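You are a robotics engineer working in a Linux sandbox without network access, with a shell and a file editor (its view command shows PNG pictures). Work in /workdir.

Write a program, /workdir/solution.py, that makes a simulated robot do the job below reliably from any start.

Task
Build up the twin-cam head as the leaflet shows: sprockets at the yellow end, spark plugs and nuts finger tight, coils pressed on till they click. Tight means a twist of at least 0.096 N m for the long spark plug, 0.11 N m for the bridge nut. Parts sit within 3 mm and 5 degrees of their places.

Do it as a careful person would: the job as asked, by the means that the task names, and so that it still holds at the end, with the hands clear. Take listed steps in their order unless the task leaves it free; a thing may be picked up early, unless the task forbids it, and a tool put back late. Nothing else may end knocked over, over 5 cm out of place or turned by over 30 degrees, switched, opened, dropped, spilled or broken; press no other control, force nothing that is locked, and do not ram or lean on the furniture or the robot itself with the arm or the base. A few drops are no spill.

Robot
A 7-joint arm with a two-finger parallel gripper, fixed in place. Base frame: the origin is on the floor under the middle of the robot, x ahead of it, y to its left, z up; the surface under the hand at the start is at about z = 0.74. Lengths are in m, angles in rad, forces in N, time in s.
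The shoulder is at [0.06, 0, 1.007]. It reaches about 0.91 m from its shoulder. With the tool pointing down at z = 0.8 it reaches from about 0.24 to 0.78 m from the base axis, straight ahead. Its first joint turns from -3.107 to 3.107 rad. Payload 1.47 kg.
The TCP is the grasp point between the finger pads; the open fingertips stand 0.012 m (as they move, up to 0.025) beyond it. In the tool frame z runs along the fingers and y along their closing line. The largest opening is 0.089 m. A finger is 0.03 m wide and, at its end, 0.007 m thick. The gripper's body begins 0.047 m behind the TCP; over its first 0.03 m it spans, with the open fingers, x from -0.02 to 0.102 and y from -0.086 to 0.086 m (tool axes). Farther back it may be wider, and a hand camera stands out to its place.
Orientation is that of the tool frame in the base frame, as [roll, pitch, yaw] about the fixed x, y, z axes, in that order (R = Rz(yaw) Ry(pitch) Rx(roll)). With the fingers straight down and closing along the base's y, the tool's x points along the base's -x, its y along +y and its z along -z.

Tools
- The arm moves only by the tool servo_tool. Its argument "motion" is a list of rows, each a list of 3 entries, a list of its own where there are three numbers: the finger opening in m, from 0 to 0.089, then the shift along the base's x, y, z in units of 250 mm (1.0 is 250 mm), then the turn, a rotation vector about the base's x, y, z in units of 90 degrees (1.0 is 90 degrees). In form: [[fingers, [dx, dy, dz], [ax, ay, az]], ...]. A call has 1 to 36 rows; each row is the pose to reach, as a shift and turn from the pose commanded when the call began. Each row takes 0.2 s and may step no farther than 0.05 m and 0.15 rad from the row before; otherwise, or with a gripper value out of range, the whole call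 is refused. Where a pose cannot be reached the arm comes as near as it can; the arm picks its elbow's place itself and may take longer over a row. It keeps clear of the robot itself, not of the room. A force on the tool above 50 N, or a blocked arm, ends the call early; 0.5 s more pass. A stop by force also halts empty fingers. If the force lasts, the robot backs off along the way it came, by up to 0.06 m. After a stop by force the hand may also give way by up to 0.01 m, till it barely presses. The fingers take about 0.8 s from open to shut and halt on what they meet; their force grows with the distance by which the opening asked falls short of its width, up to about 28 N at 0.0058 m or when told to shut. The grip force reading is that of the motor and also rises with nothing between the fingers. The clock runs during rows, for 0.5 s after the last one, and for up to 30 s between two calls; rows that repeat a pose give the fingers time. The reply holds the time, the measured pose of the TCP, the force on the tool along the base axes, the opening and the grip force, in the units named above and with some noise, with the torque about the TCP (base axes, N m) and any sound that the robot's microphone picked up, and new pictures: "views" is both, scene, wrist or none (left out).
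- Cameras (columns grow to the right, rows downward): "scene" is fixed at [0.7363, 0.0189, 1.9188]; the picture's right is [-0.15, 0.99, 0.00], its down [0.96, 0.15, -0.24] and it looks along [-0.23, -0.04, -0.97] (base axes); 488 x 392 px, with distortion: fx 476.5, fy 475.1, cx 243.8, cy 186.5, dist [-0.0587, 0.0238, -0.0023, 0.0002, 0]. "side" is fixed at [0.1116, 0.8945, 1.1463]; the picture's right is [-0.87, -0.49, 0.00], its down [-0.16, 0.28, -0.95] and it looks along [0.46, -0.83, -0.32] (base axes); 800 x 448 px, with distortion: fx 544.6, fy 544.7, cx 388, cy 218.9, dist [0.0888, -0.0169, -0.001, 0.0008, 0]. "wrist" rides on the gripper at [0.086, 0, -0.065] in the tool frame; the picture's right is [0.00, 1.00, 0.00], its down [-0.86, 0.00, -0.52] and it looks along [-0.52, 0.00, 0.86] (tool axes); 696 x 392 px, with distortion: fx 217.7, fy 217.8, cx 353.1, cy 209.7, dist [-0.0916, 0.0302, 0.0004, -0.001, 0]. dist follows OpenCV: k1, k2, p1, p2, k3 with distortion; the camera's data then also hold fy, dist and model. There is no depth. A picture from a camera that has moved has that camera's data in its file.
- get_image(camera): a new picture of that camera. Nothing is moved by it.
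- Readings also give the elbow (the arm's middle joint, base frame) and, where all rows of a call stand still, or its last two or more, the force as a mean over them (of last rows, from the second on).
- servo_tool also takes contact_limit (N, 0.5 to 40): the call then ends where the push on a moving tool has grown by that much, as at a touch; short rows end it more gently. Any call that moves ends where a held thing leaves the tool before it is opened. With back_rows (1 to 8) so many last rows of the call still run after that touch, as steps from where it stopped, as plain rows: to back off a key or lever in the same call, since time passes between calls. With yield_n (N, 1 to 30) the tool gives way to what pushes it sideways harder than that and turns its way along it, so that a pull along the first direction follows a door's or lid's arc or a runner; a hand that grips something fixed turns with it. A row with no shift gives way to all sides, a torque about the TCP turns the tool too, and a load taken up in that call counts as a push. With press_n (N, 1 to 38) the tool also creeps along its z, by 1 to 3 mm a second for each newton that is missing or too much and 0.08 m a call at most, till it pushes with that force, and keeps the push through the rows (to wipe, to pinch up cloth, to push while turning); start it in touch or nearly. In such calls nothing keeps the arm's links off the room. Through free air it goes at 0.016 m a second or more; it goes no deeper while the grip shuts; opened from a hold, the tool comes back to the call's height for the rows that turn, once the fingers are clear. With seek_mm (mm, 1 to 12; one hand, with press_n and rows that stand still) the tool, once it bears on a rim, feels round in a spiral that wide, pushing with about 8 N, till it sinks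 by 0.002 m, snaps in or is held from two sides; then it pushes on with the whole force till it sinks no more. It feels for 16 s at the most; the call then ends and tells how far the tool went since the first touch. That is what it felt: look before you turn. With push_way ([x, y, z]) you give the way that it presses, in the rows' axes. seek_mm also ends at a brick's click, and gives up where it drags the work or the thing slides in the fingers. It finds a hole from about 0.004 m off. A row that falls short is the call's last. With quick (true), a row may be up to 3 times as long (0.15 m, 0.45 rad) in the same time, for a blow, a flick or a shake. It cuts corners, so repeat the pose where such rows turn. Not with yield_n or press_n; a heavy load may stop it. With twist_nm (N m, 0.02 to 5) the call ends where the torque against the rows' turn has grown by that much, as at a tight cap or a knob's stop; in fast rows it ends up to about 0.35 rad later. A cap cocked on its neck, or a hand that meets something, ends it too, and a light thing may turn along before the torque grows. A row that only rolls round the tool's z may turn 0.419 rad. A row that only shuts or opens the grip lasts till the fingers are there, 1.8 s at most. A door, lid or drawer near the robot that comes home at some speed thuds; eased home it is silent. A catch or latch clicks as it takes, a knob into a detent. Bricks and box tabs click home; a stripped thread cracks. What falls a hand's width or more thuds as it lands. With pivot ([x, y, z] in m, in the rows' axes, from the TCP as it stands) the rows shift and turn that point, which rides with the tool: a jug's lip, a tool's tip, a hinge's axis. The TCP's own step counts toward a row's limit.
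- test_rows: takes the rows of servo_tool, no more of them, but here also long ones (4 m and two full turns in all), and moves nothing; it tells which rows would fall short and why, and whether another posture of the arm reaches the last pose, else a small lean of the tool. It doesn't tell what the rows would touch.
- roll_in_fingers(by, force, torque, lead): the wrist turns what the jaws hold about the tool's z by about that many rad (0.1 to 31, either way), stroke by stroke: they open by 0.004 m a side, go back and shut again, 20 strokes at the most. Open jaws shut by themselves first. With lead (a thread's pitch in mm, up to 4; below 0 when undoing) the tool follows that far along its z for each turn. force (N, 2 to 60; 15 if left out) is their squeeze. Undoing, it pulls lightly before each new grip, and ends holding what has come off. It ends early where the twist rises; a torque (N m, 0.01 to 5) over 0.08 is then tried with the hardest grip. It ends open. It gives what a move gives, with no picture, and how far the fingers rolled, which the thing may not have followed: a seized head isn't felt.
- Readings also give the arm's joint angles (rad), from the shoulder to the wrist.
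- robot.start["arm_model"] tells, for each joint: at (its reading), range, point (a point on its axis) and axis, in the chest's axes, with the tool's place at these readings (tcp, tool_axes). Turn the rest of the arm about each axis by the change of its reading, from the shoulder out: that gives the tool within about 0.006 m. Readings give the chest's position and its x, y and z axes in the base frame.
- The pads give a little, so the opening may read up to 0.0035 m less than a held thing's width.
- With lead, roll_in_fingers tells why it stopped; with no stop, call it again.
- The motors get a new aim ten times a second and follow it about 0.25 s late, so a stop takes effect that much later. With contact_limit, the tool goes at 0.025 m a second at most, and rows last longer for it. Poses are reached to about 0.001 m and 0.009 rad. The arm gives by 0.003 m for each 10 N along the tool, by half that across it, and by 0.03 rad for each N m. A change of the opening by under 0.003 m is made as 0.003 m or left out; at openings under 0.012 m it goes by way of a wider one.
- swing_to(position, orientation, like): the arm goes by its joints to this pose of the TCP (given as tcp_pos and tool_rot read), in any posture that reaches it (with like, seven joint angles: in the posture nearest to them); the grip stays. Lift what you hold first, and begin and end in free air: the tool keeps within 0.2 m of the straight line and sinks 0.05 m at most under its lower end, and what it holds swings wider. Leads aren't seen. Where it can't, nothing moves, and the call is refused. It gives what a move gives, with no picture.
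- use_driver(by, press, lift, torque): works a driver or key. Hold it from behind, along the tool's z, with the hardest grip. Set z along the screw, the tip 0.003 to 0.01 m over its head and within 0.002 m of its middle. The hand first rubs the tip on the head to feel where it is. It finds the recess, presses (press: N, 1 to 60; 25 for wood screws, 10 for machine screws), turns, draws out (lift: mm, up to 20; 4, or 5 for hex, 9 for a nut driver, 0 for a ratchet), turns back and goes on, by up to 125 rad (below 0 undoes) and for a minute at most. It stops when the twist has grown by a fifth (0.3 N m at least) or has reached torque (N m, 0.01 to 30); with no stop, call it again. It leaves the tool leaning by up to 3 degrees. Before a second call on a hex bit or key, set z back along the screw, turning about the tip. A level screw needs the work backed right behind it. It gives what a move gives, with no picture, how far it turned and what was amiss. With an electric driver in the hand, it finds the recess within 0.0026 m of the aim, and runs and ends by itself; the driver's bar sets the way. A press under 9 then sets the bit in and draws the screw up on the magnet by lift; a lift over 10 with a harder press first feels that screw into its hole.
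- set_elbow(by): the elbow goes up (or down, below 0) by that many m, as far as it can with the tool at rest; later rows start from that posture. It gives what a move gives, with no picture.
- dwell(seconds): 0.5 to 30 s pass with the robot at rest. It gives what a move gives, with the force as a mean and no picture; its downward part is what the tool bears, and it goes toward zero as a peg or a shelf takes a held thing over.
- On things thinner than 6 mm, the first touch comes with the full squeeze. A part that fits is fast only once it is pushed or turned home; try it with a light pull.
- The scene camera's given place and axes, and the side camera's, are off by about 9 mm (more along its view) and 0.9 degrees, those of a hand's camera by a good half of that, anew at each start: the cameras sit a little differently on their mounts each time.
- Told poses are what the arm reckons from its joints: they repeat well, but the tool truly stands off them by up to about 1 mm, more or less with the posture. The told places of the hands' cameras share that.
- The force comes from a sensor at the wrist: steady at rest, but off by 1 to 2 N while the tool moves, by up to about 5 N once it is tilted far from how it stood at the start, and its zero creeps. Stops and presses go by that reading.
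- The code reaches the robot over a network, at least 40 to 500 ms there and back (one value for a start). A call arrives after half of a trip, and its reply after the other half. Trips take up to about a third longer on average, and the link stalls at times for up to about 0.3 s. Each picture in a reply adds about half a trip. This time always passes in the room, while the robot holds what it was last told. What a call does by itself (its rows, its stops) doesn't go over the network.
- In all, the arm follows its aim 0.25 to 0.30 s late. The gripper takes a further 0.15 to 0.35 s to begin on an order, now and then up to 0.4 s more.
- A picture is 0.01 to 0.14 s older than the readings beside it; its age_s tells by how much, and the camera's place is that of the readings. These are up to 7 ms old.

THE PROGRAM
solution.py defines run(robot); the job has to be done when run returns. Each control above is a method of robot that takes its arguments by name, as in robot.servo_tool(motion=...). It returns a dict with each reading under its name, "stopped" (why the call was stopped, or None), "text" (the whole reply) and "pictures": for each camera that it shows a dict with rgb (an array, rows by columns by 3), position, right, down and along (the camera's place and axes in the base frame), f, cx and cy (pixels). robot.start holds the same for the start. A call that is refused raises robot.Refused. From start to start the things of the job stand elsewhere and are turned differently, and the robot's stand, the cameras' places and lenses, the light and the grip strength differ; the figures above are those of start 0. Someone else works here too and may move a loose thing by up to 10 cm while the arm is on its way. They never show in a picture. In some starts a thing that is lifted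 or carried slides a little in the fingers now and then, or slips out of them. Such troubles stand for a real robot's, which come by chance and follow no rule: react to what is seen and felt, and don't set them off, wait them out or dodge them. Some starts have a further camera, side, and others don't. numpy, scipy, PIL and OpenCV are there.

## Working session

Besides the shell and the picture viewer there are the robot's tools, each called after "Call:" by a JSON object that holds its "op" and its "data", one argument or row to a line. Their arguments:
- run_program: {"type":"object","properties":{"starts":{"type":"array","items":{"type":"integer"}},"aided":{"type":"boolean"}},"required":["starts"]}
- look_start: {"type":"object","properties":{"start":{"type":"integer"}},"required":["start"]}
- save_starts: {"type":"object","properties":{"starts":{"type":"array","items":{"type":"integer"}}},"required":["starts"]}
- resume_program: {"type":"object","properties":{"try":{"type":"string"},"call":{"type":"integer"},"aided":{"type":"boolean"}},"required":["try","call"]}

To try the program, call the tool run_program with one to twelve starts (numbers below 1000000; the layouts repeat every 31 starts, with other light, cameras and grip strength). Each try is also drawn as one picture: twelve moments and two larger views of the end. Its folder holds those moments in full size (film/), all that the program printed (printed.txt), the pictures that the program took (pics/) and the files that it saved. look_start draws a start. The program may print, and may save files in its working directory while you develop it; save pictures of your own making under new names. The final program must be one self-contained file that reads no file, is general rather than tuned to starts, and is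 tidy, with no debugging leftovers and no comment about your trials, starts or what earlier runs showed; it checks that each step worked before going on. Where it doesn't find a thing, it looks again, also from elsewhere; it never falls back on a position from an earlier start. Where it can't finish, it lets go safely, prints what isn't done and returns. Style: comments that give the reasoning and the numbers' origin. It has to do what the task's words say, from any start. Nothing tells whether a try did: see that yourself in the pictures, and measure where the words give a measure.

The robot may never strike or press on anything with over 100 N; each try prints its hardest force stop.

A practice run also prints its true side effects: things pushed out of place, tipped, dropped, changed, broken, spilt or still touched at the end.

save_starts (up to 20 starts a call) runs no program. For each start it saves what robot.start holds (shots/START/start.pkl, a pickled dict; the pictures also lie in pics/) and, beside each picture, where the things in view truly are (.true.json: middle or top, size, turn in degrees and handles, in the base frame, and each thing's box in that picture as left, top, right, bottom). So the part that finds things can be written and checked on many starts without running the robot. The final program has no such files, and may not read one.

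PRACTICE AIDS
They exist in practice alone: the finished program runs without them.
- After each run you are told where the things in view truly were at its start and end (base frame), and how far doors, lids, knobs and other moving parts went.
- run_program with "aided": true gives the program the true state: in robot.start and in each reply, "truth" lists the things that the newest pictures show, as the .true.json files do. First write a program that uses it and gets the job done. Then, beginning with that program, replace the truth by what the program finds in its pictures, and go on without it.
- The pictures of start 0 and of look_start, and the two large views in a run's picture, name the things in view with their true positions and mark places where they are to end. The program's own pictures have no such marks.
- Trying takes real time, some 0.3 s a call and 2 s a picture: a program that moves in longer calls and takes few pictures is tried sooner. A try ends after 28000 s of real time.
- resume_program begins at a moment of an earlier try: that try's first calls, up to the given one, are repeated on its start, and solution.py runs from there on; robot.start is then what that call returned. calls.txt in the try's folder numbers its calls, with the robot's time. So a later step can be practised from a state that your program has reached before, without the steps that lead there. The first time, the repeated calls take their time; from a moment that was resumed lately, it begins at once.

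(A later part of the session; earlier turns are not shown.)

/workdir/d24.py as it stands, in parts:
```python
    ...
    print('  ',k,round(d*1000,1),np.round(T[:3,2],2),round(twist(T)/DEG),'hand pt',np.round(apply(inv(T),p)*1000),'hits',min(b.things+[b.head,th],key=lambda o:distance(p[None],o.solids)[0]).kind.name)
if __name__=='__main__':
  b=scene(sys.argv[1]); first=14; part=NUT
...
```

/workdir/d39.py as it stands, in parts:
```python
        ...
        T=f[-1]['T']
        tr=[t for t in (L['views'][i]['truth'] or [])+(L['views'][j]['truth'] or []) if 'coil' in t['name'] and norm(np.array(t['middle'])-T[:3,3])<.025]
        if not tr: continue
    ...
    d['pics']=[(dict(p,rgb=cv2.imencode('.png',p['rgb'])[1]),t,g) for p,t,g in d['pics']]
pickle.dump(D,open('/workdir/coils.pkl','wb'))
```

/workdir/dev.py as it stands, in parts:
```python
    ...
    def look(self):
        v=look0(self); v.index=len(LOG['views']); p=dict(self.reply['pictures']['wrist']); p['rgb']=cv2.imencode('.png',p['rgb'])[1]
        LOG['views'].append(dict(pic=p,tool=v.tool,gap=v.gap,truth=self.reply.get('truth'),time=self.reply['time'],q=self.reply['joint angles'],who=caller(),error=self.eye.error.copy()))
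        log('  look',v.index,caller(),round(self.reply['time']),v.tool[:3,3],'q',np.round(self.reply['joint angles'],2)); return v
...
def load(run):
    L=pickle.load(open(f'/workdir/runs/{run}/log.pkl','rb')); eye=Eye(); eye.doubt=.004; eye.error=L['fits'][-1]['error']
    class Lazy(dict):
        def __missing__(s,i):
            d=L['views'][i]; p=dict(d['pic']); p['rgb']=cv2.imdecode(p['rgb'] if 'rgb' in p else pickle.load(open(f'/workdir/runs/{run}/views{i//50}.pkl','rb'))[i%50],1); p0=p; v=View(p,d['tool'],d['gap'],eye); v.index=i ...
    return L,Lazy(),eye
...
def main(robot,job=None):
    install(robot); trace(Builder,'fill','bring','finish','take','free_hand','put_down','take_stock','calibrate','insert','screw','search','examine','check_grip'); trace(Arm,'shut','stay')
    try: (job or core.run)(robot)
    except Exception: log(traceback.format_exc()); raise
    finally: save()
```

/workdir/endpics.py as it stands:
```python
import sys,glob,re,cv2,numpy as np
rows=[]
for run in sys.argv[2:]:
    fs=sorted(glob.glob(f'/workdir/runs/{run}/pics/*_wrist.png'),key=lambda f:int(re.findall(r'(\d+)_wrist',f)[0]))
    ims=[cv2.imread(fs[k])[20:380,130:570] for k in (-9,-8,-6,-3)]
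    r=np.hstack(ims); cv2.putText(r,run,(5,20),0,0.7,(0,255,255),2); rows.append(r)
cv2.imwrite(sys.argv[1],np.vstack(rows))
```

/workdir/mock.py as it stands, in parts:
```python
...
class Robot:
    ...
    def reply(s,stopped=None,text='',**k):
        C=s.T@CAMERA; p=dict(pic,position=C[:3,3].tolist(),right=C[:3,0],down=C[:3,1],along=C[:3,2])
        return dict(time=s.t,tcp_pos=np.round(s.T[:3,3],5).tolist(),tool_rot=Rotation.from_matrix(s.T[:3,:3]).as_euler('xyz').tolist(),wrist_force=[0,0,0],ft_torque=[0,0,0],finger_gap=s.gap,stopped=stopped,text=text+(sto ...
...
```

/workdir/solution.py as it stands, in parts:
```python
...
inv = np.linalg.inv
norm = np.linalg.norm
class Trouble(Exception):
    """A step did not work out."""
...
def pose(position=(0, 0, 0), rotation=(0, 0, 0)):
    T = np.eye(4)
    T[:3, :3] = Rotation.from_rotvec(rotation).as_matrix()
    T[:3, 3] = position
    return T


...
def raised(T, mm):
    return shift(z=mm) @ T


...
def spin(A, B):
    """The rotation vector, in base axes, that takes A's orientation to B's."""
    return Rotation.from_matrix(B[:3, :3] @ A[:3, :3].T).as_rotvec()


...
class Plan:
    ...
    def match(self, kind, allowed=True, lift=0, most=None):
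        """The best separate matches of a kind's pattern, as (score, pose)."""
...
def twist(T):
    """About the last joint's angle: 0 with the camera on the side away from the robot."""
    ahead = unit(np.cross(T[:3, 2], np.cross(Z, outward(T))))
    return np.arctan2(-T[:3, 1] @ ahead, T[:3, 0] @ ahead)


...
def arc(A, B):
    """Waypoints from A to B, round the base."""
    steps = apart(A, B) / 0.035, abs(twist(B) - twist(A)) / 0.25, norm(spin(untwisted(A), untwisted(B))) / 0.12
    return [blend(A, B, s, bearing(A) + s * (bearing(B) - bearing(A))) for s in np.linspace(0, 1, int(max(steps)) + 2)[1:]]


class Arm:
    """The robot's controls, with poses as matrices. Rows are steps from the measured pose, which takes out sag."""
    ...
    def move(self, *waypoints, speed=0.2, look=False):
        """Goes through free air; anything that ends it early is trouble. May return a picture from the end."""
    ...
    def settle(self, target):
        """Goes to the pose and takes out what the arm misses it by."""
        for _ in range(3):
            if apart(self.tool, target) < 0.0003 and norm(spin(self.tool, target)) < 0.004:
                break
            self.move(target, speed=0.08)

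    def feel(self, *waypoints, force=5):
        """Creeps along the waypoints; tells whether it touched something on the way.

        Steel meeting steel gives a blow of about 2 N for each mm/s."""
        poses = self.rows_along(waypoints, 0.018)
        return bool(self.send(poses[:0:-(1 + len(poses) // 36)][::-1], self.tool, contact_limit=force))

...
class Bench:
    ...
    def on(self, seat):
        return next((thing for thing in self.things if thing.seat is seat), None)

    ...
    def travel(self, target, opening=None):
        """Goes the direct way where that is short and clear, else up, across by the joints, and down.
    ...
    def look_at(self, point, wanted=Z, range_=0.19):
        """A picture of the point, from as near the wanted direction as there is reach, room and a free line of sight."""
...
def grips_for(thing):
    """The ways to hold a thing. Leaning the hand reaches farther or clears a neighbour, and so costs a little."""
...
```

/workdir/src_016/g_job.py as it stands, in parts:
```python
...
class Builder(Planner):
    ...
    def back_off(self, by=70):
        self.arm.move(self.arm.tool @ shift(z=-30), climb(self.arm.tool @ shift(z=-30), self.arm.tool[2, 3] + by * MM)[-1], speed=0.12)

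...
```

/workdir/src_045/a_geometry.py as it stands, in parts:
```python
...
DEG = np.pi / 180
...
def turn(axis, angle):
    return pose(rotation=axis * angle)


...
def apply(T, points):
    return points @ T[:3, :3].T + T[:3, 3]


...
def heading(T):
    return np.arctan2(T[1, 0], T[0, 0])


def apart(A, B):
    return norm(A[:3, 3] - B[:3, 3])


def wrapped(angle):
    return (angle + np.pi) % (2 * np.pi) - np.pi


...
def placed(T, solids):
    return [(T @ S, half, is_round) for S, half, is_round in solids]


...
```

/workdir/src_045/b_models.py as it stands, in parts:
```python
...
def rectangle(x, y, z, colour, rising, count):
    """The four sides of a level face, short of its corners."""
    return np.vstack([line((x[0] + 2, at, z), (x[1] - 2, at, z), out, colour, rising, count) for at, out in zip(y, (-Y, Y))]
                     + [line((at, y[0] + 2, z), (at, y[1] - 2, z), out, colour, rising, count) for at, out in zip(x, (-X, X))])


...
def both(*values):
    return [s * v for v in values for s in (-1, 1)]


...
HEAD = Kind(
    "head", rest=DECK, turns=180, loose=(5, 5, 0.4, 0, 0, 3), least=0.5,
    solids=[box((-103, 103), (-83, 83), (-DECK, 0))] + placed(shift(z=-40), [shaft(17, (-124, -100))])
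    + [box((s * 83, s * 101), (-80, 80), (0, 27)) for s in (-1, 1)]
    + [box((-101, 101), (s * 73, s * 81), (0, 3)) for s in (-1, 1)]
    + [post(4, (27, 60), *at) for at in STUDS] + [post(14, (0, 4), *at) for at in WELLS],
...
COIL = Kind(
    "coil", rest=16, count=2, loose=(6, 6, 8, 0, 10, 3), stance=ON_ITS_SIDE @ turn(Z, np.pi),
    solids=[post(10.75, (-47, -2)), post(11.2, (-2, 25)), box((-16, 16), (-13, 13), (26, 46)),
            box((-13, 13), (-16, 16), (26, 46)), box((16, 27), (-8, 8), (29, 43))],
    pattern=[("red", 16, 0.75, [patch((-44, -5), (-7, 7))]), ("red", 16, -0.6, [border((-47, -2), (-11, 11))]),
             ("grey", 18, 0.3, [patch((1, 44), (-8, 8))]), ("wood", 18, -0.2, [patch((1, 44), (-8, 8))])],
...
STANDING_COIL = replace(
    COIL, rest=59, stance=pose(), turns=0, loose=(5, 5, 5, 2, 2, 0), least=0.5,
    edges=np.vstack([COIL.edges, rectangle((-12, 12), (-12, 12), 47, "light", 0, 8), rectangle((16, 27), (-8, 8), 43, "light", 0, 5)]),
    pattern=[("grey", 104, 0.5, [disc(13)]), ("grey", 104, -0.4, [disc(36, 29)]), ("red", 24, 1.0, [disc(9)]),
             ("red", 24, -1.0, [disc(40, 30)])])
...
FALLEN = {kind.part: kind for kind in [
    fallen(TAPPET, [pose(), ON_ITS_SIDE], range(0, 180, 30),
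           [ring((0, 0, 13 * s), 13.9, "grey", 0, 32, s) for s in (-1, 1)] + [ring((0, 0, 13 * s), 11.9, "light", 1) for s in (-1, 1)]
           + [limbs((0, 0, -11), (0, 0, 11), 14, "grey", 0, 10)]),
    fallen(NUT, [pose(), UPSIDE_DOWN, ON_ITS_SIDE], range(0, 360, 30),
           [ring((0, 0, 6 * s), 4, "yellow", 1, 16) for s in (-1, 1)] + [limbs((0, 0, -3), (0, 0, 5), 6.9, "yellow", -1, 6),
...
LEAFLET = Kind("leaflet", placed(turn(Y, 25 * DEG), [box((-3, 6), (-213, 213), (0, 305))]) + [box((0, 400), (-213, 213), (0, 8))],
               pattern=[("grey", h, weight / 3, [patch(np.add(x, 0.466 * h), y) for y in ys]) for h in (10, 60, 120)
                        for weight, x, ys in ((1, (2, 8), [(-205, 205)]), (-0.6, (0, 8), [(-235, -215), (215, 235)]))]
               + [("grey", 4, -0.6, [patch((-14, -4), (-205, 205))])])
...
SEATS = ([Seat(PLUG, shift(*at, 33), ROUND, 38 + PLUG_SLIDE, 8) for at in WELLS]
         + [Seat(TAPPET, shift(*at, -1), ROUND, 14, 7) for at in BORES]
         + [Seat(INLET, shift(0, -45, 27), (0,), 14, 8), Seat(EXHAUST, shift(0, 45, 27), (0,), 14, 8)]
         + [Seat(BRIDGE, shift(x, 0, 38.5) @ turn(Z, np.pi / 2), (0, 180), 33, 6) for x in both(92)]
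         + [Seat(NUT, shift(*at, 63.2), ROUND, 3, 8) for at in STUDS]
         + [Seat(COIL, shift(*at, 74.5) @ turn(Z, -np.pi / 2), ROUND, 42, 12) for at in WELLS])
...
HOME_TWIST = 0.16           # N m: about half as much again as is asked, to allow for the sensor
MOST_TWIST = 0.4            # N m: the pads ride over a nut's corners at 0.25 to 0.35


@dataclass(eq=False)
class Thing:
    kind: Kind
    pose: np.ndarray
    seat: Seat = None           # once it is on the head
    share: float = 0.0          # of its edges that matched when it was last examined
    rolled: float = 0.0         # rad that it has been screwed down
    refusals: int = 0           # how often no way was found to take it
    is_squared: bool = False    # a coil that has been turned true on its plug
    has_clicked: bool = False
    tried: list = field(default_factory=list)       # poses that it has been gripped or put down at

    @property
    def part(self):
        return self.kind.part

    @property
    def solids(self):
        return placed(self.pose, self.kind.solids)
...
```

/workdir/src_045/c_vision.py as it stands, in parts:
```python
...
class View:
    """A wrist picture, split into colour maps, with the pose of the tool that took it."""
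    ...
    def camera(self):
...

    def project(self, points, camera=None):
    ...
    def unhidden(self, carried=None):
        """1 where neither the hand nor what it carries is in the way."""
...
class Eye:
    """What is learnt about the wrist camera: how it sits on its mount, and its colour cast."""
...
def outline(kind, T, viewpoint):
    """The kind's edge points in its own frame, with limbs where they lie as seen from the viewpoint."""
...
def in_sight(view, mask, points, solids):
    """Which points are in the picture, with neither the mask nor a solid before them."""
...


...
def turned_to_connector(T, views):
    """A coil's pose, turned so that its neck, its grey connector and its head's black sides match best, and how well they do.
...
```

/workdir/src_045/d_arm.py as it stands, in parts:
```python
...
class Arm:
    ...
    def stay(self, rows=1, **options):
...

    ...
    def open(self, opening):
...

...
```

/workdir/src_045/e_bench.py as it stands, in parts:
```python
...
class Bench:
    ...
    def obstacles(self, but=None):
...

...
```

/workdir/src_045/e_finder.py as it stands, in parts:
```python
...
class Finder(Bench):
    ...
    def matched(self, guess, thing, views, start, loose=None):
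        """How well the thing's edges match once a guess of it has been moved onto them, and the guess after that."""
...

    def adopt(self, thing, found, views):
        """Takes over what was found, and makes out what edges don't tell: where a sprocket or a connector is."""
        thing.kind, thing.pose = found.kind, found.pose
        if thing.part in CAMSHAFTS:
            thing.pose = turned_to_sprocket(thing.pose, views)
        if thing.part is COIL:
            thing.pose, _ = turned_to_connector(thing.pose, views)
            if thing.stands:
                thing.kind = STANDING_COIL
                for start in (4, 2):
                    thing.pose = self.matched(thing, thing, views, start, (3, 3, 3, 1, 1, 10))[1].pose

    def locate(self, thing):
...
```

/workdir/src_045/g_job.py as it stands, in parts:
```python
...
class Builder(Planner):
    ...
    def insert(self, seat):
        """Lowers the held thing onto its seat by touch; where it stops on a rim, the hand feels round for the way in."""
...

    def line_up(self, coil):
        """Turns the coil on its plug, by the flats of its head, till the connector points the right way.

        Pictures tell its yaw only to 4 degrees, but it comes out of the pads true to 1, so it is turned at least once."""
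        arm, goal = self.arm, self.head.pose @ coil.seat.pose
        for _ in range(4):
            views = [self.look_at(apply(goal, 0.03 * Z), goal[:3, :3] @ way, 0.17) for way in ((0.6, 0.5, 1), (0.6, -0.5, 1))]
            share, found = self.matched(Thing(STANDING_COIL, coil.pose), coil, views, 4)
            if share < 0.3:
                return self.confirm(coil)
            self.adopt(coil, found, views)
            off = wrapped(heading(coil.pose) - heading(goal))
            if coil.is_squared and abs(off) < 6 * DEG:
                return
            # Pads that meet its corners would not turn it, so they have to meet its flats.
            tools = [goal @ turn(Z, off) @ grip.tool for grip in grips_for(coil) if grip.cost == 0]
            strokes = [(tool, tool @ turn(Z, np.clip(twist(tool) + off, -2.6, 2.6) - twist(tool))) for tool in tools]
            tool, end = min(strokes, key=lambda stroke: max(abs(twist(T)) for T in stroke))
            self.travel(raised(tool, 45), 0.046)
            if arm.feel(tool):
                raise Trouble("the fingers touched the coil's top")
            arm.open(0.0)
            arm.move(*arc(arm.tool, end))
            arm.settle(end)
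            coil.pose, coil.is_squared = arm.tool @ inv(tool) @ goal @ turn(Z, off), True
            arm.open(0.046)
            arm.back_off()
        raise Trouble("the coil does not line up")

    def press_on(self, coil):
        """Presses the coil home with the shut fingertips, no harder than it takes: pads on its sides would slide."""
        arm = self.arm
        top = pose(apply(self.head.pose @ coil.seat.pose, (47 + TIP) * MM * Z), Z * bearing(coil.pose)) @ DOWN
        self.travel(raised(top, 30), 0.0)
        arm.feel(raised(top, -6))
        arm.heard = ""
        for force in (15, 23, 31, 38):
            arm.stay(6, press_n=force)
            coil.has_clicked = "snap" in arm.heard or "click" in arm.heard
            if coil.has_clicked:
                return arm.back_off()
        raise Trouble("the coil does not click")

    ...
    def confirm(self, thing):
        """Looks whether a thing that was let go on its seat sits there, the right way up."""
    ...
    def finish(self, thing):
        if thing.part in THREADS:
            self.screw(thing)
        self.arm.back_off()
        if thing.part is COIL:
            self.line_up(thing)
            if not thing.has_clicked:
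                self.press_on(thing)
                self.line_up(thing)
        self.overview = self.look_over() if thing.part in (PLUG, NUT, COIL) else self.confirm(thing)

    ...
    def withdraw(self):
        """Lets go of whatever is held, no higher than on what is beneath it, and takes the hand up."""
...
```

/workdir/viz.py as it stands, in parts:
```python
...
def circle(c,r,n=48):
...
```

```bash
cd /workdir && sed -i "s/t\['middle'\]/t['centre']/" d39.py && time python3 d39.py 2>&1 | tail -20
cat > d40.py <<'E'
from dev import *
D=pickle.load(open('/workdir/coils.pkl','rb'))
def prep(d):
    class A: pass
    a=A(); a.eye=Eye(); a.eye.doubt=.004; a.eye.error=d['error']; b=Builder(a); b.head=Thing(HEAD,d['head'])
    views=[View(dict(p,rgb=cv2.imdecode(p['rgb'],1)),t,g,a.eye) for p,t,g in d['pics']]
    seat=min(SEATS[18:],key=lambda s:apart(d['head']@s.pose,d['T0'])); goal=d['head']@seat.pose
    b.things=[Thing(FALLEN[s.part],d['head']@s.pose,s) for s in SEATS[:SEATS.index(seat)]]
    return b,views,goal,seat
if __name__=='__main__':
  E=[]
  for d in D:
    if d['truth']:
        goal=d['head']@SEATS[18].pose
        off=wrapped(heading(d['est'])-heading(goal))/DEG; tr=d['truth']['yaw']+90
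        e=(off-tr+90)%180-90; E.append(e)
        if abs(e)>3.5: print(d['run'],round(off,1),tr)
    else:
        b,views,goal,seat=prep(d); coil=Thing(STANDING_COIL,goal,seat)
        sh,f=b.matched(Thing(STANDING_COIL,goal),coil,views,4); c=turned_to_connector(f.pose,views)[0]; b.adopt(coil,f,views)
        print(d['run'][-2:],SEATS.index(seat),round(wrapped(heading(c)-heading(goal))/DEG),round(wrapped(heading(coil.pose)-heading(goal))/DEG,1),end=' | ')
  print(len(E),np.mean(E),np.std(E))
E
time python3 d40.py
```

```text
268 {'name': 'pencil coil', 'centre': [0.576, 0.037, 0.895], 'size': [0.032, 0.043, 0.094], 'yaw': 66.0, 'tilt': 0, 'foot_top_z': [0.848, 0.942]}
045_start21 [ 0.5698 -0.1001  0.8208] -90.0 6
045_start22 [ 0.4702 -0.0505  0.8208] -90.1 6
045_start23 [ 0.5698 -0.0508  0.8205] -90.1 7
045_start24 [ 0.4699 -0.2001  0.8207] -90.1 6
045_start25 [ 0.5702 -0.0507  0.8215] -90.1 7
046_start26 [ 0.5198 -0.0502  0.8214] -90.0 6
046_start27 [ 0.4699 -0.0006  0.8207] -90.0 6
046_start28 [ 0.4205 -0.0503  0.8206] -90.0 8
046_start29 [ 0.5202 -0.1003  0.8193] -90.0 6
046_start30 [ 0.5697 -0.0495  0.8217] -90.1 7
031_start45 8.6 5.0
033_start74 31.6 43.0
033_start74 5.2 0.0
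033_start74 4.4 0.0
035_start69 10.9 4.0
035_start69 6.1 0.0
035_start69 5.8 -1.0
035_start76 3.9 0.0
035_start78 16.1 6.0
037_start103 5.3 0.0
037_start105 22.8 37.0
21 18 130 141.0 | 21 18 0 2.5 | 21 18 0 1.5 | 21 19 -10 -12.9 | 21 19 0 2.8 | 21 19 0 3.2 | 22 18 30 34.5 | 22 18 0 2.2 | 22 18 0 2.1 | 22 19 90 83.5 | 22 19 10 3.1 | 22 19 0 2.7 | 23 18 -180 -171.5 | 23 18 -30 -30.7 | 23 18 0 1.9 | 23 18 0 1.7 | 23 19 -10 -9.0 | 23 19 0 2.6 | 23 19 0 1.9 | 24 18 50 52.8 | 24 18 0 4.4 | 24 18 0 4.1 | 24 19 -10 -9.1 | 24 19 0 1.5 | 24 19 0 1.7 | 25 18 160 155.8 | 25 18 30 31.3 | 25 18 0 1.5 | 25 18 0 1.2 | 25 19 -10 -8.2 | 25 19 0 1.9 | 25 19 0 1.7 | 26 18 50 52.2 | 26 18 0 1.9 | 26 18 0 1.9 | 26 19 -10 -8.3 | 26 19 0 2.2 | 26 19 0 2.6 | 27 18 60 51.4 | 27 18 0 1.7 | 27 18 0 3.1 | 27 19 -10 -7.6 | 27 19 0 2.0 | 27 19 0 2.0 | 28 18 20 26.5 | 28 18 20 21.6 | 28 18 0 3.1 | 28 18 0 2.5 | 28 19 -20 -10.7 | 28 19 -20 -16.8 | 28 19 -10 -4.8 | 28 19 -10 -1.4 | 29 18 130 125.7 | 29 18 0 1.0 | 29 18 0 2.2 | 29 19 -10 -10.9 | 29 19 0 2.7 | 29 19 0 2.0 | 30 18 -180 -177.8 | 30 18 -30 -29.5 | 30 18 0 2.0 | 30 18 0 2.3 | 30 19 -10 -8.2 | 30 19 0 2.8 | 30 19 0 1.8 | 268 1.7041634870147055 1.8569009005340245
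real	0m48.074s
user	0m51.967s
sys	0m2.710s

real	0m46.491s
user	0m46.487s
sys	0m0.179s
```

```bash
cd /workdir && cat > d41.py <<'E'
from d40 import *
def crop(v,T,kind,solids,S=5,R=42):
    c=v.project(apply(T,np.array([[.004,0,.038]])))[0].round().astype(int)
    im=cv2.resize(v.rgb[c[1]-R:c[1]+R,c[0]-R:c[0]+R,::-1],None,fx=S,fy=S,interpolation=cv2.INTER_CUBIC)
    im=(255*(im/255.)**.7).astype(np.uint8); raw=im.copy()
    own,_,_=outline(kind,T,v.camera[:3,3]); P=apply(T,own); ok=in_sight(v,v.unhidden(),P,placed(T,kind.solids)+solids)
    for u in (v.project(P[ok])-c+R+.5)*S: cv2.circle(im,tuple(int(x) for x in u),1,(0,255,0),-1)
    return raw,im
if __name__=='__main__':
    rows=[]
    for run,k in (('046_start28',5),('046_start28',3),('045_start25',6),('035_start69',2)):
        d=[d for d in D if d['run']==run][k]; b,views,goal,seat=prep(d)
        rows.append(np.hstack([x for v in views for x in crop(v,goal,STANDING_COIL,b.obstacles())]))
    cv2.imwrite('/tmp/e1.png',np.vstack(rows))
E
python3 d41.py
```

```text
(no output)
```

View /tmp/e1.png

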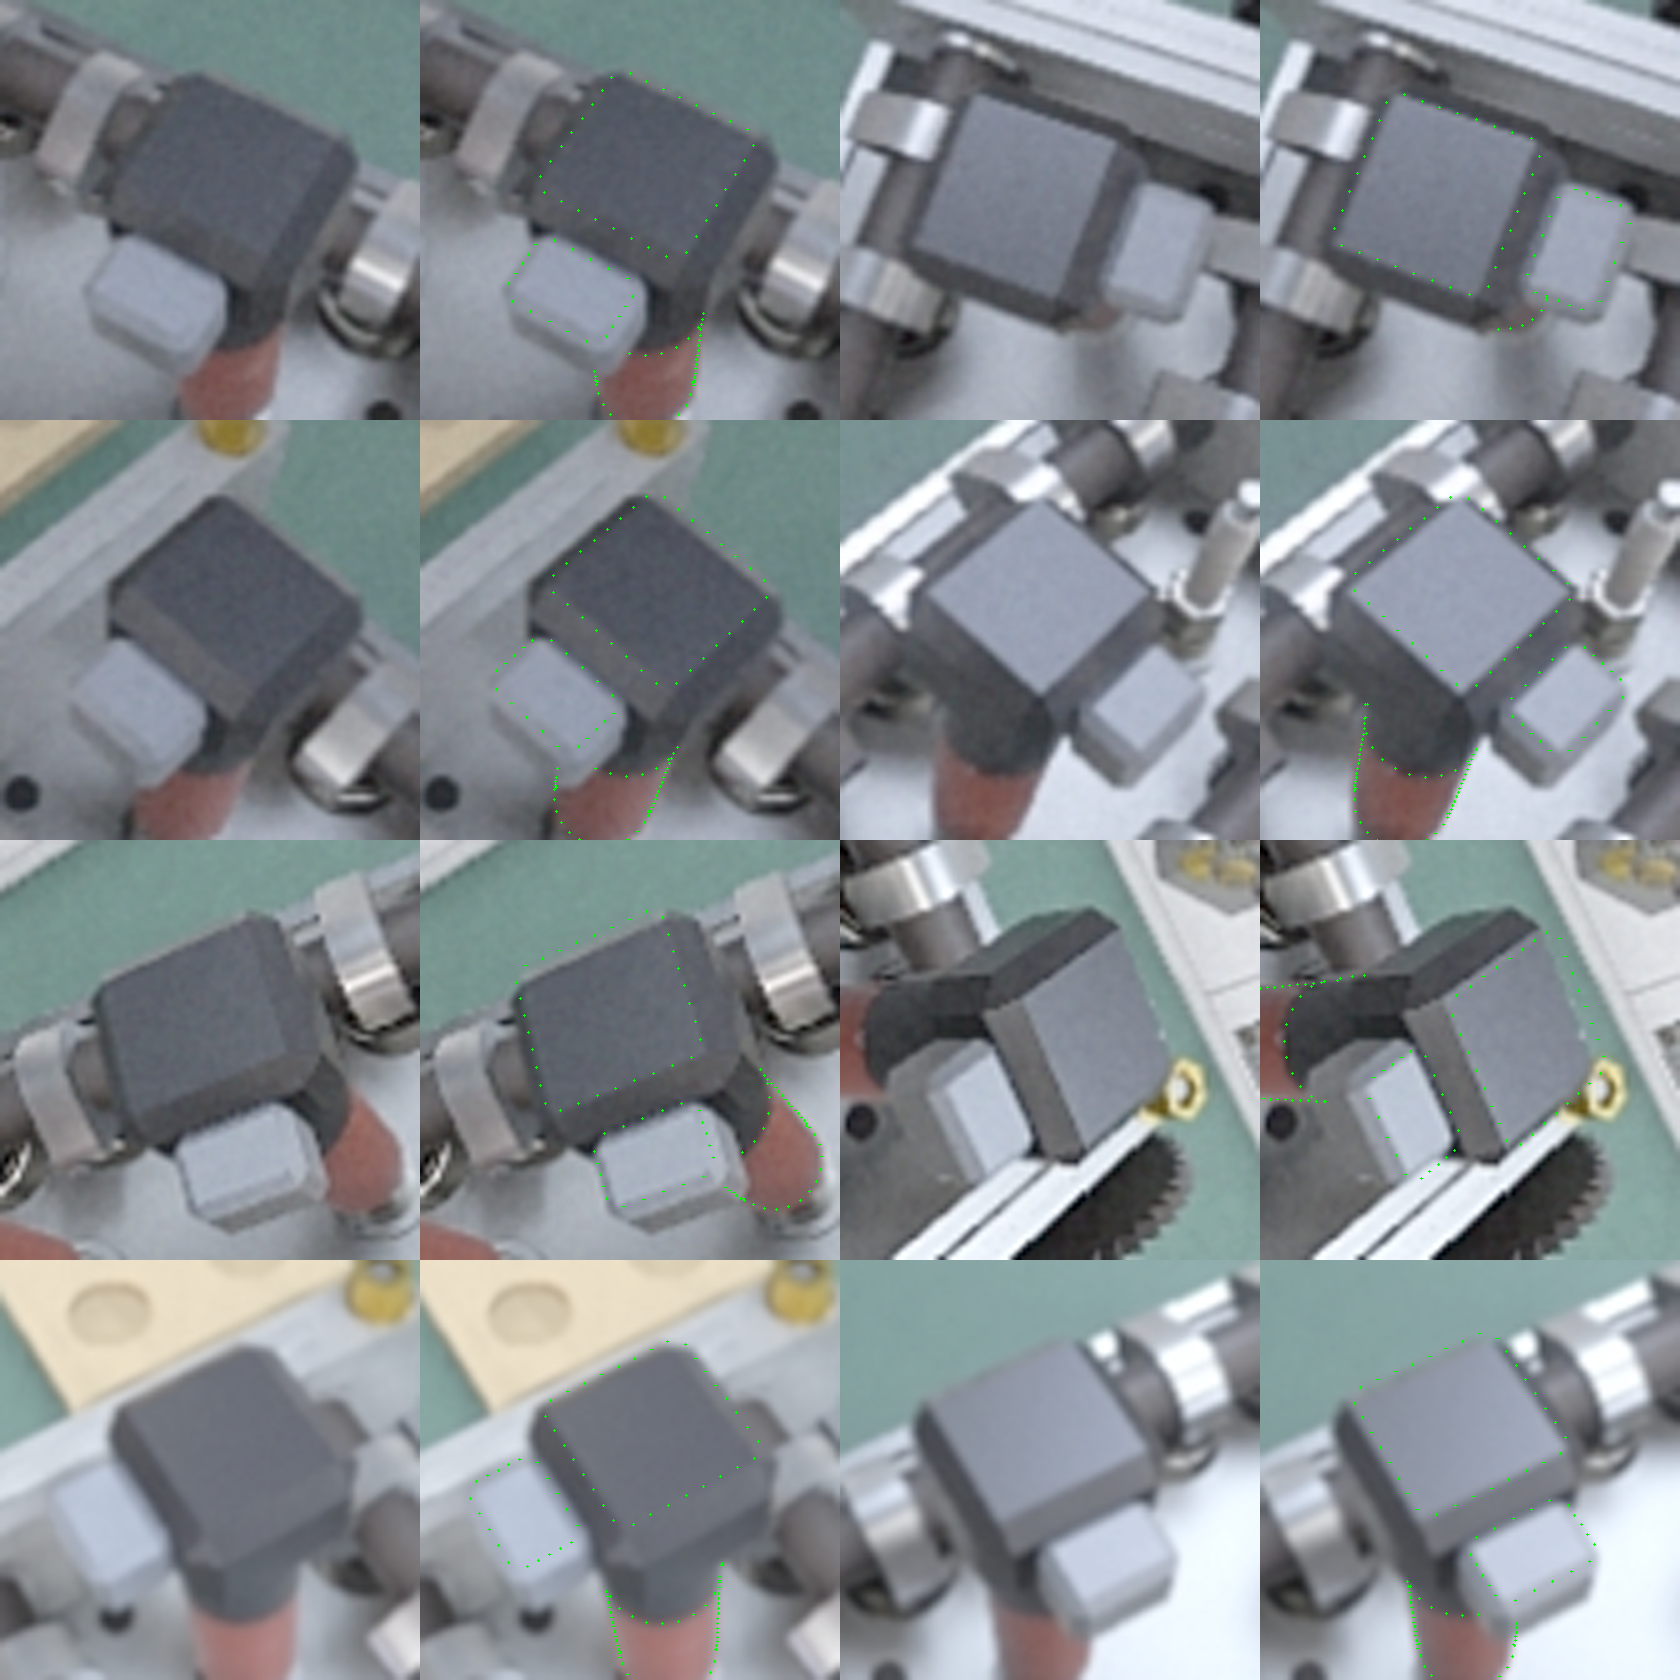

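```bash
cd /workdir && cat > d42.py <<'E'
from d40 import *
from multiprocessing import Pool
def model(top=12,cx=(16,27),cy=8,cz=43,sides=None,zt=47):
    e=[COIL.edges,rectangle((-top,top),(-top,top),zt,"light",0,8),rectangle(cx,(-cy,cy),cz,"light",0,5)]
    if sides: e.append(rectangle((-16,16),(-16,16),sides,"light",0,8))
    return replace(STANDING_COIL,edges=np.vstack(e),part=COIL)
M=dict(old=model(),t128=model(12.8),t128s=model(12.8,sides=43.8),t128c=model(12.8,(16.5,25.5),7.5),t128cs=model(12.8,(16.5,25.5),7.5,sides=43.8))
known={}
for d in D:
    if d['truth']: d['yaw']=d['truth']['yaw']+90
r28=[d for d in D if d['run']=='046_start28']
for k,y in ((2,1),(3,1),(5,0),(6,16),(7,16)): r28[k]['yaw']=y
hard=('031_start45','033_start74','035_start69','035_start78','037_start105','037_start103','046_start28')
S=[d for i,d in enumerate(D) if 'yaw' in d and (d['run'] in hard or i%8==0)]
def work(i):
    d=S[i]; b,views,goal,seat=prep(d); out={}
    coil=Thing(STANDING_COIL,goal,seat)
    sh,f=b.matched(Thing(STANDING_COIL,d['T0']),coil,views,4); c=turned_to_connector(f.pose,views)[0]
    for n,kind in M.items():
        R=[]
        for a in (0,-12,12,-24,24):
            g=Thing(kind,c@turn(Z,a*DEG))
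            for start in (4,2): sh,g=b.matched(g,coil,views,start,(3,3,3,1,1,10))
            R.append((sh,(wrapped(heading(g.pose)-heading(goal))/DEG-d['yaw']+90)%180-90))
        out[n]=R
    return out
if __name__=='__main__':
    with Pool(2) as p: O=p.map(work,range(len(S)))
    pickle.dump(O,open('/tmp/O.pkl','wb'))
    for n in M:
        for lab,e in (('one',[o[n][0][1] for o in O]),('three',[max(o[n][:3])[1] for o in O]),('five',[max(o[n])[1] for o in O])):
            e=np.array(e); print(n,lab,len(e),round(e.mean(),1),round(e.std(),1),np.round(np.sort(e)[[0,1,2,-3,-2,-1]],1), round(np.mean([max(o[n])[0] for o in O]),2))
E
export OMP_NUM_THREADS=1 OPENBLAS_NUM_THREADS=1; time timeout 570 python3 d42.py
```

```text
old one 73 0.9 5.1 [-20.8 -17.4 -16.8   6.8   6.9  10.1] 0.7
old three 73 1.9 1.6 [-3.8 -3.4 -1.7  5.2  5.6  7.4] 0.7
old five 73 1.7 1.6 [-3.4 -3.2 -2.2  4.7  5.2  5.6] 0.7
t128 one 73 0.1 5.9 [-32.4 -22.6 -16.9   3.7   4.   13.9] 0.67
t128 three 73 1.2 2.2 [-10.4  -3.   -1.1   3.7   4.   11.8] 0.67
t128 five 73 1.2 1.2 [-3.  -1.9 -1.1  3.4  3.7  4. ] 0.67
t128s one 73 0.7 5.1 [-24.3 -19.7 -18.    4.4   6.5  14.9] 0.62
t128s three 73 1.5 2.1 [-4.  -3.  -2.8  4.4  6.5 11.1] 0.62
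t128s five 73 1.4 1.7 [-4.  -3.  -2.8  3.3  4.4  6.5] 0.62
t128c one 73 0.0 5.4 [-25.9 -17.3 -17.1   7.4   8.   15.1] 0.66
t128c three 73 0.4 2.2 [-10.1  -7.8  -5.1   3.8   4.2   4.6] 0.66
t128c five 73 0.7 1.5 [-5.1 -4.8 -1.5  3.6  3.8  4.6] 0.66
t128cs one 73 0.5 5.0 [-24.6 -17.6 -17.1   6.8   7.7  16.1] 0.61
t128cs three 73 0.9 2.3 [-7.  -5.3 -4.3  4.8  6.   6.9] 0.61
t128cs five 73 1.0 1.9 [-4.5 -4.3 -4.   4.3  4.8  6.9] 0.61
real	3m2.964s
user	5m17.323s
sys	0m1.203s
```

```bash
cd /workdir && python3 - <<'E'
def sub(f,a,b):
    s=open(f).read(); assert s.count(a)==1,(f,a,s.count(a)); open(f,'w').write(s.replace(a,b))
sub('src/b_models.py','''    edges=np.vstack([COIL.edges, rectangle((-12, 12), (-12, 12), 47, "light", 0, 8), rectangle((16, 27), (-8, 8), 43, "light", 0, 5)]),''',
'''    edges=np.vstack([COIL.edges, rectangle(both(12.8), both(12.8), 47, "light", 0, 8), rectangle((16, 27), both(8), 43, "light", 0, 5)]),''')
sub('src/b_models.py','''    is_squared: bool = False    # a coil that has been turned true on its plug
    has_clicked: bool = False
''','''    has_clicked: bool = False   # a coil that has been pressed home
''')
sub('src/e_finder.py','''            if thing.stands:
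                thing.kind = STANDING_COIL
                for start in (4, 2):
                    thing.pose = self.matched(thing, thing, views, start, (3, 3, 3, 1, 1, 10))[1].pose
''','''        if thing.part is COIL and thing.stands:
            # Colours tell its yaw only to 25 degrees, and edges draw it in from about 8.
            matches = [(0, Thing(STANDING_COIL, thing.pose @ turn(Z, angle * DEG))) for angle in [0] + both(12, 24)]
            for start in (4, 2):
                matches = [self.matched(guess, thing, views, start, (3, 3, 3, 1, 1, 10)) for _, guess in matches]
            thing.kind, thing.pose = STANDING_COIL, max(matches, key=lambda match: match[0])[1].pose
''')
s=open('src/g_job.py').read()
i=s.index('    def line_up(self, coil):'); j=s.index('    def press_on(self, coil):')
s=s[:i]+'''    def turn_coil(self, coil, off):
        """Takes the coil's head as if it stood off by that angle and turns it back; tells whether the pads had its flats.

        These are 32 mm apart; pads that stand 4 degrees askew to them stop 1.7 mm wider, on its corners."""
        arm, T = self.arm, self.head.pose @ coil.seat.pose @ turn(Z, off)
        tools = [T @ grip.tool for grip in grips_for(coil) if grip.cost == 0]
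        strokes = [(tool, tool @ turn(Z, np.clip(twist(tool) + off, -2.6, 2.6) - twist(tool))) for tool in tools]
        tool, end = min(strokes, key=lambda stroke: max(abs(twist(at)) for at in stroke))
        self.travel(raised(tool, 45), 0.046)
        if arm.feel(tool):
            raise Trouble("the fingers touched the coil's top")
        arm.open(0.0)
        if arm.gap < COIL_FLATS:
            arm.move(*arc(arm.tool, end))
            arm.settle(end)
        coil.pose, had_flats = arm.tool @ inv(tool) @ T, arm.gap < COIL_FLATS
        arm.open(0.046)
        arm.back_off()
        return had_flats

    def line_up(self, coil):
        """Turns the coil on its plug till the connector points the right way.

        Pictures tell its yaw only to 4 degrees, but it comes out of the pads true to 1. So a loose coil is turned
        at least once, and right after a full turn the pictures need only show that the connector is on its side."""
        goal, allowed = self.head.pose @ coil.seat.pose, 6 * DEG * coil.has_clicked
        for _ in range(4):
            views = [self.look_at(apply(goal, 0.03 * Z), goal[:3, :3] @ way, 0.17) for way in ((0.6, 0.5, 1), (0.6, -0.5, 1))]
            share, found = self.matched(Thing(STANDING_COIL, coil.pose), coil, views, 4)
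            if share < 0.3:
                return self.confirm(coil)
            self.adopt(coil, found, views)
            off = wrapped(heading(coil.pose) - heading(goal))
            if abs(off) < allowed:
                return
            had_flats = any(self.turn_coil(coil, off + skew * DEG) for skew in [0] + both(14))
            allowed = 30 * DEG * (had_flats and norm(spin(coil.pose, goal)) < 2 * DEG)
        raise Trouble("the coil does not line up")

'''+s[j:]
open('src/g_job.py','w').write(s)
sub('src/b_models.py','''MOST_TWIST = 0.4            # N m: the pads ride over a nut's corners at 0.25 to 0.35
''','''MOST_TWIST = 0.4            # N m: the pads ride over a nut's corners at 0.25 to 0.35
COIL_FLATS = 0.0337         # m: the widest gap that is read with the pads flat on a coil's head
''')
E
./build.sh
cat > exp7.py <<'E'
import sys; sys.path.insert(0,'/workdir')
import dev,pickle
from dev import *
def job(robot):
    d=[d for d in pickle.load(open('/workdir/coils.pkl','rb')) if d['run']=='046_start28'][5]
    arm=Arm(robot); arm.eye.doubt=.004; arm.eye.error=d['error']; b=Builder(arm); b.head=Thing(HEAD,d['head']); b.table=d['head'][2,3]-.08
    b.things=[Thing(FALLEN[s.part],d['head']@s.pose,s) for s in SEATS]
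    b.things.append(Thing(LEAFLET,pose((.70,-.05,.74))))
    coil=b.on(SEATS[19]); coil.kind=STANDING_COIL
    open0=Arm.open
    def op(self,o):
        g=self.gap; open0(self,o)
        if o==0: print('   shut',self.gap,self.reply['grasp_force'],end='')
        elif o==.046 and g<.044: print(' end',g,end='')
    Arm.open=op
    def yaw():
        arm.look(); return [(t['yaw'],t['centre'][2]) for t in arm.reply['truth'] if 'coil' in t['name'] and t['centre'][1]<-.06]
    print('first',yaw())
    for e in (0,4,-4,8,-8,12,-12,17,-17):
        print(e,end=''); r=b.turn_coil(coil,e*DEG); print(' ',r,round(norm(spin(coil.pose,d['head']@SEATS[19].pose))/DEG,1),yaw())
    b.line_up(coil); print(' lined',yaw()); b.press_on(coil); b.line_up(coil); print(' pressed',yaw())
    for e in (0,4,-8,14):
        print(e,end=''); r=b.turn_coil(coil,e*DEG); print(' ',r,round(norm(spin(coil.pose,d['head']@SEATS[19].pose))/DEG,1),yaw())
    b.line_up(coil); print(' lined',yaw()); b.withdraw()
def run(robot): dev.main(robot,job)
E
cp exp7.py solution.py
```

```text
(no output)
```

Call:
{"op": "resume_program", "data": {
  "try": "046_start28",
  "call": 830,
  "aided": true
}}

```text
start 28: the program ran to its end; ended at 2139 s after 154 calls; force stops 0; side effects: none; picture: runs/047_start28/film.png
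truly, at the start (base frame, m): bucket tappet middle [0.577, 0.027, 0.753], turned 121.0 degrees; bucket tappet middle [0.626, 0.25, 0.753], turned 153.0 degrees; bucket tappet middle [0.238, 0.294, 0.753], turned -104.0 degrees; bucket tappet middle [0.579, 0.113, 0.753], turned 3.0 degrees; bucket tappet middle [0.482, 0.421, 0.753], turned 105.0 degrees; bucket tappet middle [0.517, -0.213, 0.753], turned 126.0 degrees; bucket tappet middle [0.321, 0.322, 0.753], turned 33.0 degrees; bucket tappet middle [0.655, 0.347, 0.753], turned 165.0 degrees; inlet camshaft middle [0.429, -0.394, 0.783], turned -87.0 degrees; exhaust camshaft middle [0.519, -0.38, 0.783], turned -87.0 degrees; cam bridge middle [0.236, 0.051, 0.752], turned -165.0 degrees; cam bridge middle [0.307, 0.184, 0.752], turned -81.0 degrees; long spark plug middle [0.233, -0.235, 0.788], turned -82.0 degrees; long spark plug middle [0.241, -0.294, 0.788], turned -82.0 degrees; pencil coil middle [0.286, -0.342, 0.76], turned 68.0 degrees; pencil coil middle [0.287, -0.505, 0.754], turned -117.0 degrees
truly, at the end (base frame, m): bucket tappet middle [0.375, -0.028, 0.819], turned 90.0 degrees; bucket tappet middle [0.465, -0.072, 0.819], turned 123.0 degrees; bucket tappet middle [0.375, -0.108, 0.819], turned 95.0 degrees; bucket tappet middle [0.465, -0.028, 0.819], turned -46.0 degrees; bucket tappet middle [0.465, -0.108, 0.819], turned -15.0 degrees; bucket tappet middle [0.375, 0.008, 0.819], turned -102.0 degrees; bucket tappet middle [0.465, 0.008, 0.819], turned -150.0 degrees; inlet camshaft middle [0.375, -0.068, 0.847], turned -90.0 degrees; exhaust camshaft middle [0.465, -0.06, 0.847], turned -90.0 degrees; cam bridge middle [0.421, -0.142, 0.86], turned 90.0 degrees; cam bridge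 middle [0.421, 0.041, 0.86], turned -90.0 degrees; long spark plug middle [0.42, -0.01, 0.848], turned -22.0 degrees; long spark plug middle [0.42, -0.09, 0.848], turned -37.0 degrees; pencil coil middle [0.414, -0.01, 0.894], turned -89.0 degrees; pencil coil middle [0.414, -0.091, 0.893], turned -90.0 degrees; bridge nut middle [0.351, 0.042, 0.876], turned -86.0 degrees
first [(-90.0, 0.895)]
0   shut 0.032 28.0 end 0.032  True 0.2 [(-90.0, 0.895)]
4   shut 0.032 28.1 end 0.032  True 0.1 [(-90.0, 0.895)]
-4   shut 0.032 28.3 end 0.032  True 0.2 [(-90.0, 0.895)]
8   shut 0.032 27.5 end 0.032  True 0.3 [(-90.0, 0.895)]
-8   shut 0.0324 27.9 end 0.032  True 0.2 [(-90.0, 0.895)]
12   shut 0.0364 24.6 end 0.0364  False 11.9 [(-78.0, 0.895)]
-12   shut 0.0412 28.0 end 0.0412  False 11.9 [(-78.0, 0.895)]
17   shut 0.032 29.0 end 0.032  True 0.2 [(-90.0, 0.895)]
-17   shut 0.0392 27.2 end 0.0392  False 17.1 [(-90.0, 0.895)]
   shut 0.032 27.6 end 0.032 lined [(-90.0, 0.895)]
   shut 0.0 23.3 pressed [(-90.0, 0.894)]
0   shut 0.032 27.9 end 0.032  True 0.1 [(-90.0, 0.894)]
4   shut 0.0337 27.9 end 0.0337  False 3.5 [(-90.0, 0.894)]
-8   shut 0.0356 27.3 end 0.0356  False 7.6 [(-90.0, 0.894)]
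14   shut 0.038 27.8 end 0.038  False 13.6 [(-90.0, 0.893)]
 lined [(-90.0, 0.893)]
```

```bash
cd /workdir && python3 - <<'E'
import pickle,collections
D=[d for d in pickle.load(open('coils.pkl','rb')) if d['truth']]
G=collections.defaultdict(list)
for d in D: G[d['run'],round((d['est'][1,3]-d['head'][1,3])*25)].append(d['truth']['yaw'])
print(len(G),collections.Counter(tuple(v[-2:]) for v in G.values() if len(v)>=3))
def sub(f,a,b):
    s=open(f).read(); assert s.count(a)==1,(f,a,s.count(a)); open(f,'w').write(s.replace(a,b))
f='src/g_job.py'
sub(f,'''        These are 32 mm apart; pads that stand 4 degrees askew to them stop 1.7 mm wider, on its corners."""''',
'''        Given a moment, they square it up from some 10 degrees. Beyond that they stop on its corners."""''')
sub(f,'''        arm.open(0.0)
        if arm.gap < COIL_FLATS:''','''        arm.open(0.0)
        arm.stay(2)
        if arm.gap < COIL_FLATS:''')
sub(f,'''        """Turns the coil on its plug till the connector points the right way.

        Pictures tell its yaw only to 4 degrees, but it comes out of the pads true to 1. So a loose coil is turned
        at least once, and right after a full turn the pictures need only show that the connector is on its side."""
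        goal, allowed = self.head.pose @ coil.seat.pose, 6 * DEG * coil.has_clicked
''','''        """Turns the loose coil on its plug till the connector points the right way; after the click it is locked.

        Pictures tell its yaw only to 4 degrees, but it comes out of the pads true to 1. So it is turned at least once,
        and after that the pictures need only show that the connector is on the right side."""
        goal, is_square = self.head.pose @ coil.seat.pose, False
''')
sub(f,'''            if share < 0.3:
                return self.confirm(coil)
            self.adopt(coil, found, views)
''','''            if share < 0.3:
                self.confirm(coil)
            self.adopt(coil, found, views)
''')
sub(f,"            if abs(off) < allowed:\n","            if is_square and abs(off) < 30 * DEG:\n")
sub(f,"            allowed = 30 * DEG * (had_flats and norm(spin(coil.pose, goal)) < 2 * DEG)\n","            is_square = had_flats and norm(spin(coil.pose, goal)) < 2 * DEG\n")
sub(f,'''        if thing.part is COIL:
            self.line_up(thing)
            if not thing.has_clicked:
                self.press_on(thing)
                self.line_up(thing)
''','''        if thing.part is COIL and not thing.has_clicked:
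            self.line_up(thing)
            self.press_on(thing)
''')
sub('src/b_models.py',"COIL_FLATS = 0.0337         # m: the widest gap that is read with the pads flat on a coil's head","COIL_FLATS = 0.033          # m: a coil's head is 32 mm across, and 1 mm more when 2 degrees askew")
E
./build.sh; grep -n "coil\|COIL" mock.py | head; grep -h "  shut" runs/04[34]_*/log.txt runs/03[567]_*/log.txt | grep -o "gap 0.0[0-9]*" | sort | uniq -c | sort -k1,1nr | head -20 | tr '\n' ' '
```

```text
86 Counter({(-90.0, -90.0): 72, (-91.0, -91.0): 6, (-89.0, -89.0): 5, (-92.0, -92.0): 1, (-90.0, -91.0): 1, (-89.0, -90.0): 1})
     97 gap 0.0281      56 gap 0.0276      53 gap 0.0275      39 gap 0.0277      35 gap 0.0104      35 gap 0.022      33 gap 0.0221      33 gap 0.0279      32 gap 0.028      31 gap 0.018      26 gap 0.0148      24 gap 0.0185      21 gap 0.0184      17 gap 0.0181      16 gap 0.0105      16 gap 0.0132      16 gap 0.0133      16 gap 0.0144      16 gap 0.0149      16 gap 0.0179 
```

```bash
cd /workdir && python3 - <<'E'
s=open('src/b_models.py').read()
a="COIL_FLATS = 0.033          # m: a coil's head is 32 mm across, and 1 mm more when 2 degrees askew"
assert a in s
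open('src/b_models.py','w').write(s.replace(a,"COIL_FLATS = 0.034          # m: the gap reads 32 mm on the flats of a coil's head, 36 or more on its corners"))
E
./build.sh; grep -h "  shut" runs/043_*/log.txt runs/03[3567]_*/log.txt | grep -o "gap 0.02[78][0-9]*" | sort | uniq -c | tr '\n' ' '; echo; timeout 500 python3 mock.py 017_start1 2>&1 | tail -5; diff <(cat src_045/[a-z]_*.py) core.py
```

```text
      1 gap 0.0271       1 gap 0.0272       5 gap 0.0273      65 gap 0.0275      82 gap 0.0276      44 gap 0.0277      16 gap 0.0278      37 gap 0.0279      47 gap 0.028     114 gap 0.0281       2 gap 0.0282       2 gap 0.0284 
The head is built up.
sim 1617 real 50
375c375
<     edges=np.vstack([COIL.edges, rectangle((-12, 12), (-12, 12), 47, "light", 0, 8), rectangle((16, 27), (-8, 8), 43, "light", 0, 5)]),
---
>     edges=np.vstack([COIL.edges, rectangle(both(12.8), both(12.8), 47, "light", 0, 8), rectangle((16, 27), both(8), 43, "light", 0, 5)]),
466a467
> COIL_FLATS = 0.034          # m: the gap reads 32 mm on the flats of a coil's head, 36 or more on its corners
477,478c478
<     is_squared: bool = False    # a coil that has been turned true on its plug
<     has_clicked: bool = False
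---
>     has_clicked: bool = False   # a coil that has been pressed home
1354,1357c1354,1359
<             if thing.stands:
<                 thing.kind = STANDING_COIL
<                 for start in (4, 2):
<                     thing.pose = self.matched(thing, thing, views, start, (3, 3, 3, 1, 1, 10))[1].pose
---
>         if thing.part is COIL and thing.stands:
>             # Colours tell its yaw only to 25 degrees, and edges draw it in from about 8.
>             matches = [(0, Thing(STANDING_COIL, thing.pose @ turn(Z, angle * DEG))) for angle in [0] + both(12, 24)]
>             for start in (4, 2):
>                 matches = [self.matched(guess, thing, views, start, (3, 3, 3, 1, 1, 10)) for _, guess in matches]
>             thing.kind, thing.pose = STANDING_COIL, max(matches, key=lambda match: match[0])[1].pose
2018a2021,2041
>     def turn_coil(self, coil, off):
>         """Takes the coil's head as if it stood off by that angle and turns it back; tells whether the pads had its flats.
> 
>         Given a moment, they square it up from some 10 degrees. Beyond that they stop on its corners."""
>         arm, T = self.arm, self.head.pose @ coil.seat.pose @ turn(Z, off)
>         tools = [T @ grip.tool for grip in grips_for(coil) if grip.cost == 0]
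>         strokes = [(tool, tool @ turn(Z, np.clip(twist(tool) + off, -2.6, 2.6) - twist(tool))) for tool in tools]
>         tool, end = min(strokes, key=lambda stroke: max(abs(twist(at)) for at in stroke))
>         self.travel(raised(tool, 45), 0.046)
>         if arm.feel(tool):
>             raise Trouble("the fingers touched the coil's top")
>         arm.open(0.0)
>         arm.stay(2)
>         if arm.gap < COIL_FLATS:
>             arm.move(*arc(arm.tool, end))
>             arm.settle(end)
>         coil.pose, had_flats = arm.tool @ inv(tool) @ T, arm.gap < COIL_FLATS
>         arm.open(0.046)
>         arm.back_off()
>         return had_flats
> 
2020c2043
<         """Turns the coil on its plug, by the flats of its head, till the connector points the right way.
---
>         """Turns the loose coil on its plug till the connector points the right way; after the click it is locked.
2022,2023c2045,2047
<         Pictures tell its yaw only to 4 degrees, but it comes out of the pads true to 1, so it is turned at least once."""
<         arm, goal = self.arm, self.head.pose @ coil.seat.pose
---
>         Pictures tell its yaw only to 4 degrees, but it comes out of the pads true to 1. So it is turned at least once,
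>         and after that the pictures need only show that the connector is on the right side."""
>         goal, is_square = self.head.pose @ coil.seat.pose, False
2028c2052
<                 return self.confirm(coil)
---
>                 self.confirm(coil)
2031c2055
<             if coil.is_squared and abs(off) < 6 * DEG:
---
>             if is_square and abs(off) < 30 * DEG:
2033,2045c2057,2058
<             # Pads that meet its corners would not turn it, so they have to meet its flats.
<             tools = [goal @ turn(Z, off) @ grip.tool for grip in grips_for(coil) if grip.cost == 0]
<             strokes = [(tool, tool @ turn(Z, np.clip(twist(tool) + off, -2.6, 2.6) - twist(tool))) for tool in tools]
<             tool, end = min(strokes, key=lambda stroke: max(abs(twist(T)) for T in stroke))
<             self.travel(raised(tool, 45), 0.046)
<             if arm.feel(tool):
<                 raise Trouble("the fingers touched the coil's top")
<             arm.open(0.0)
<             arm.move(*arc(arm.tool, end))
<             arm.settle(end)
<             coil.pose, coil.is_squared = arm.tool @ inv(tool) @ goal @ turn(Z, off), True
<             arm.open(0.046)
<             arm.back_off()
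---
>             had_flats = any(self.turn_coil(coil, off + skew * DEG) for skew in [0] + both(14))
>             is_square = had_flats and norm(spin(coil.pose, goal)) < 2 * DEG
2109c2122
<         if thing.part is COIL:
---
>         if thing.part is COIL and not thing.has_clicked:
2111,2113c2124
<             if not thing.has_clicked:
<                 self.press_on(thing)
<                 self.line_up(thing)
---
>             self.press_on(thing)
```

```bash
cd /workdir && python3 endpics.py /tmp/e1.png 046_start26 046_start27 046_start29 046_start30
```

```text
(no output)
```

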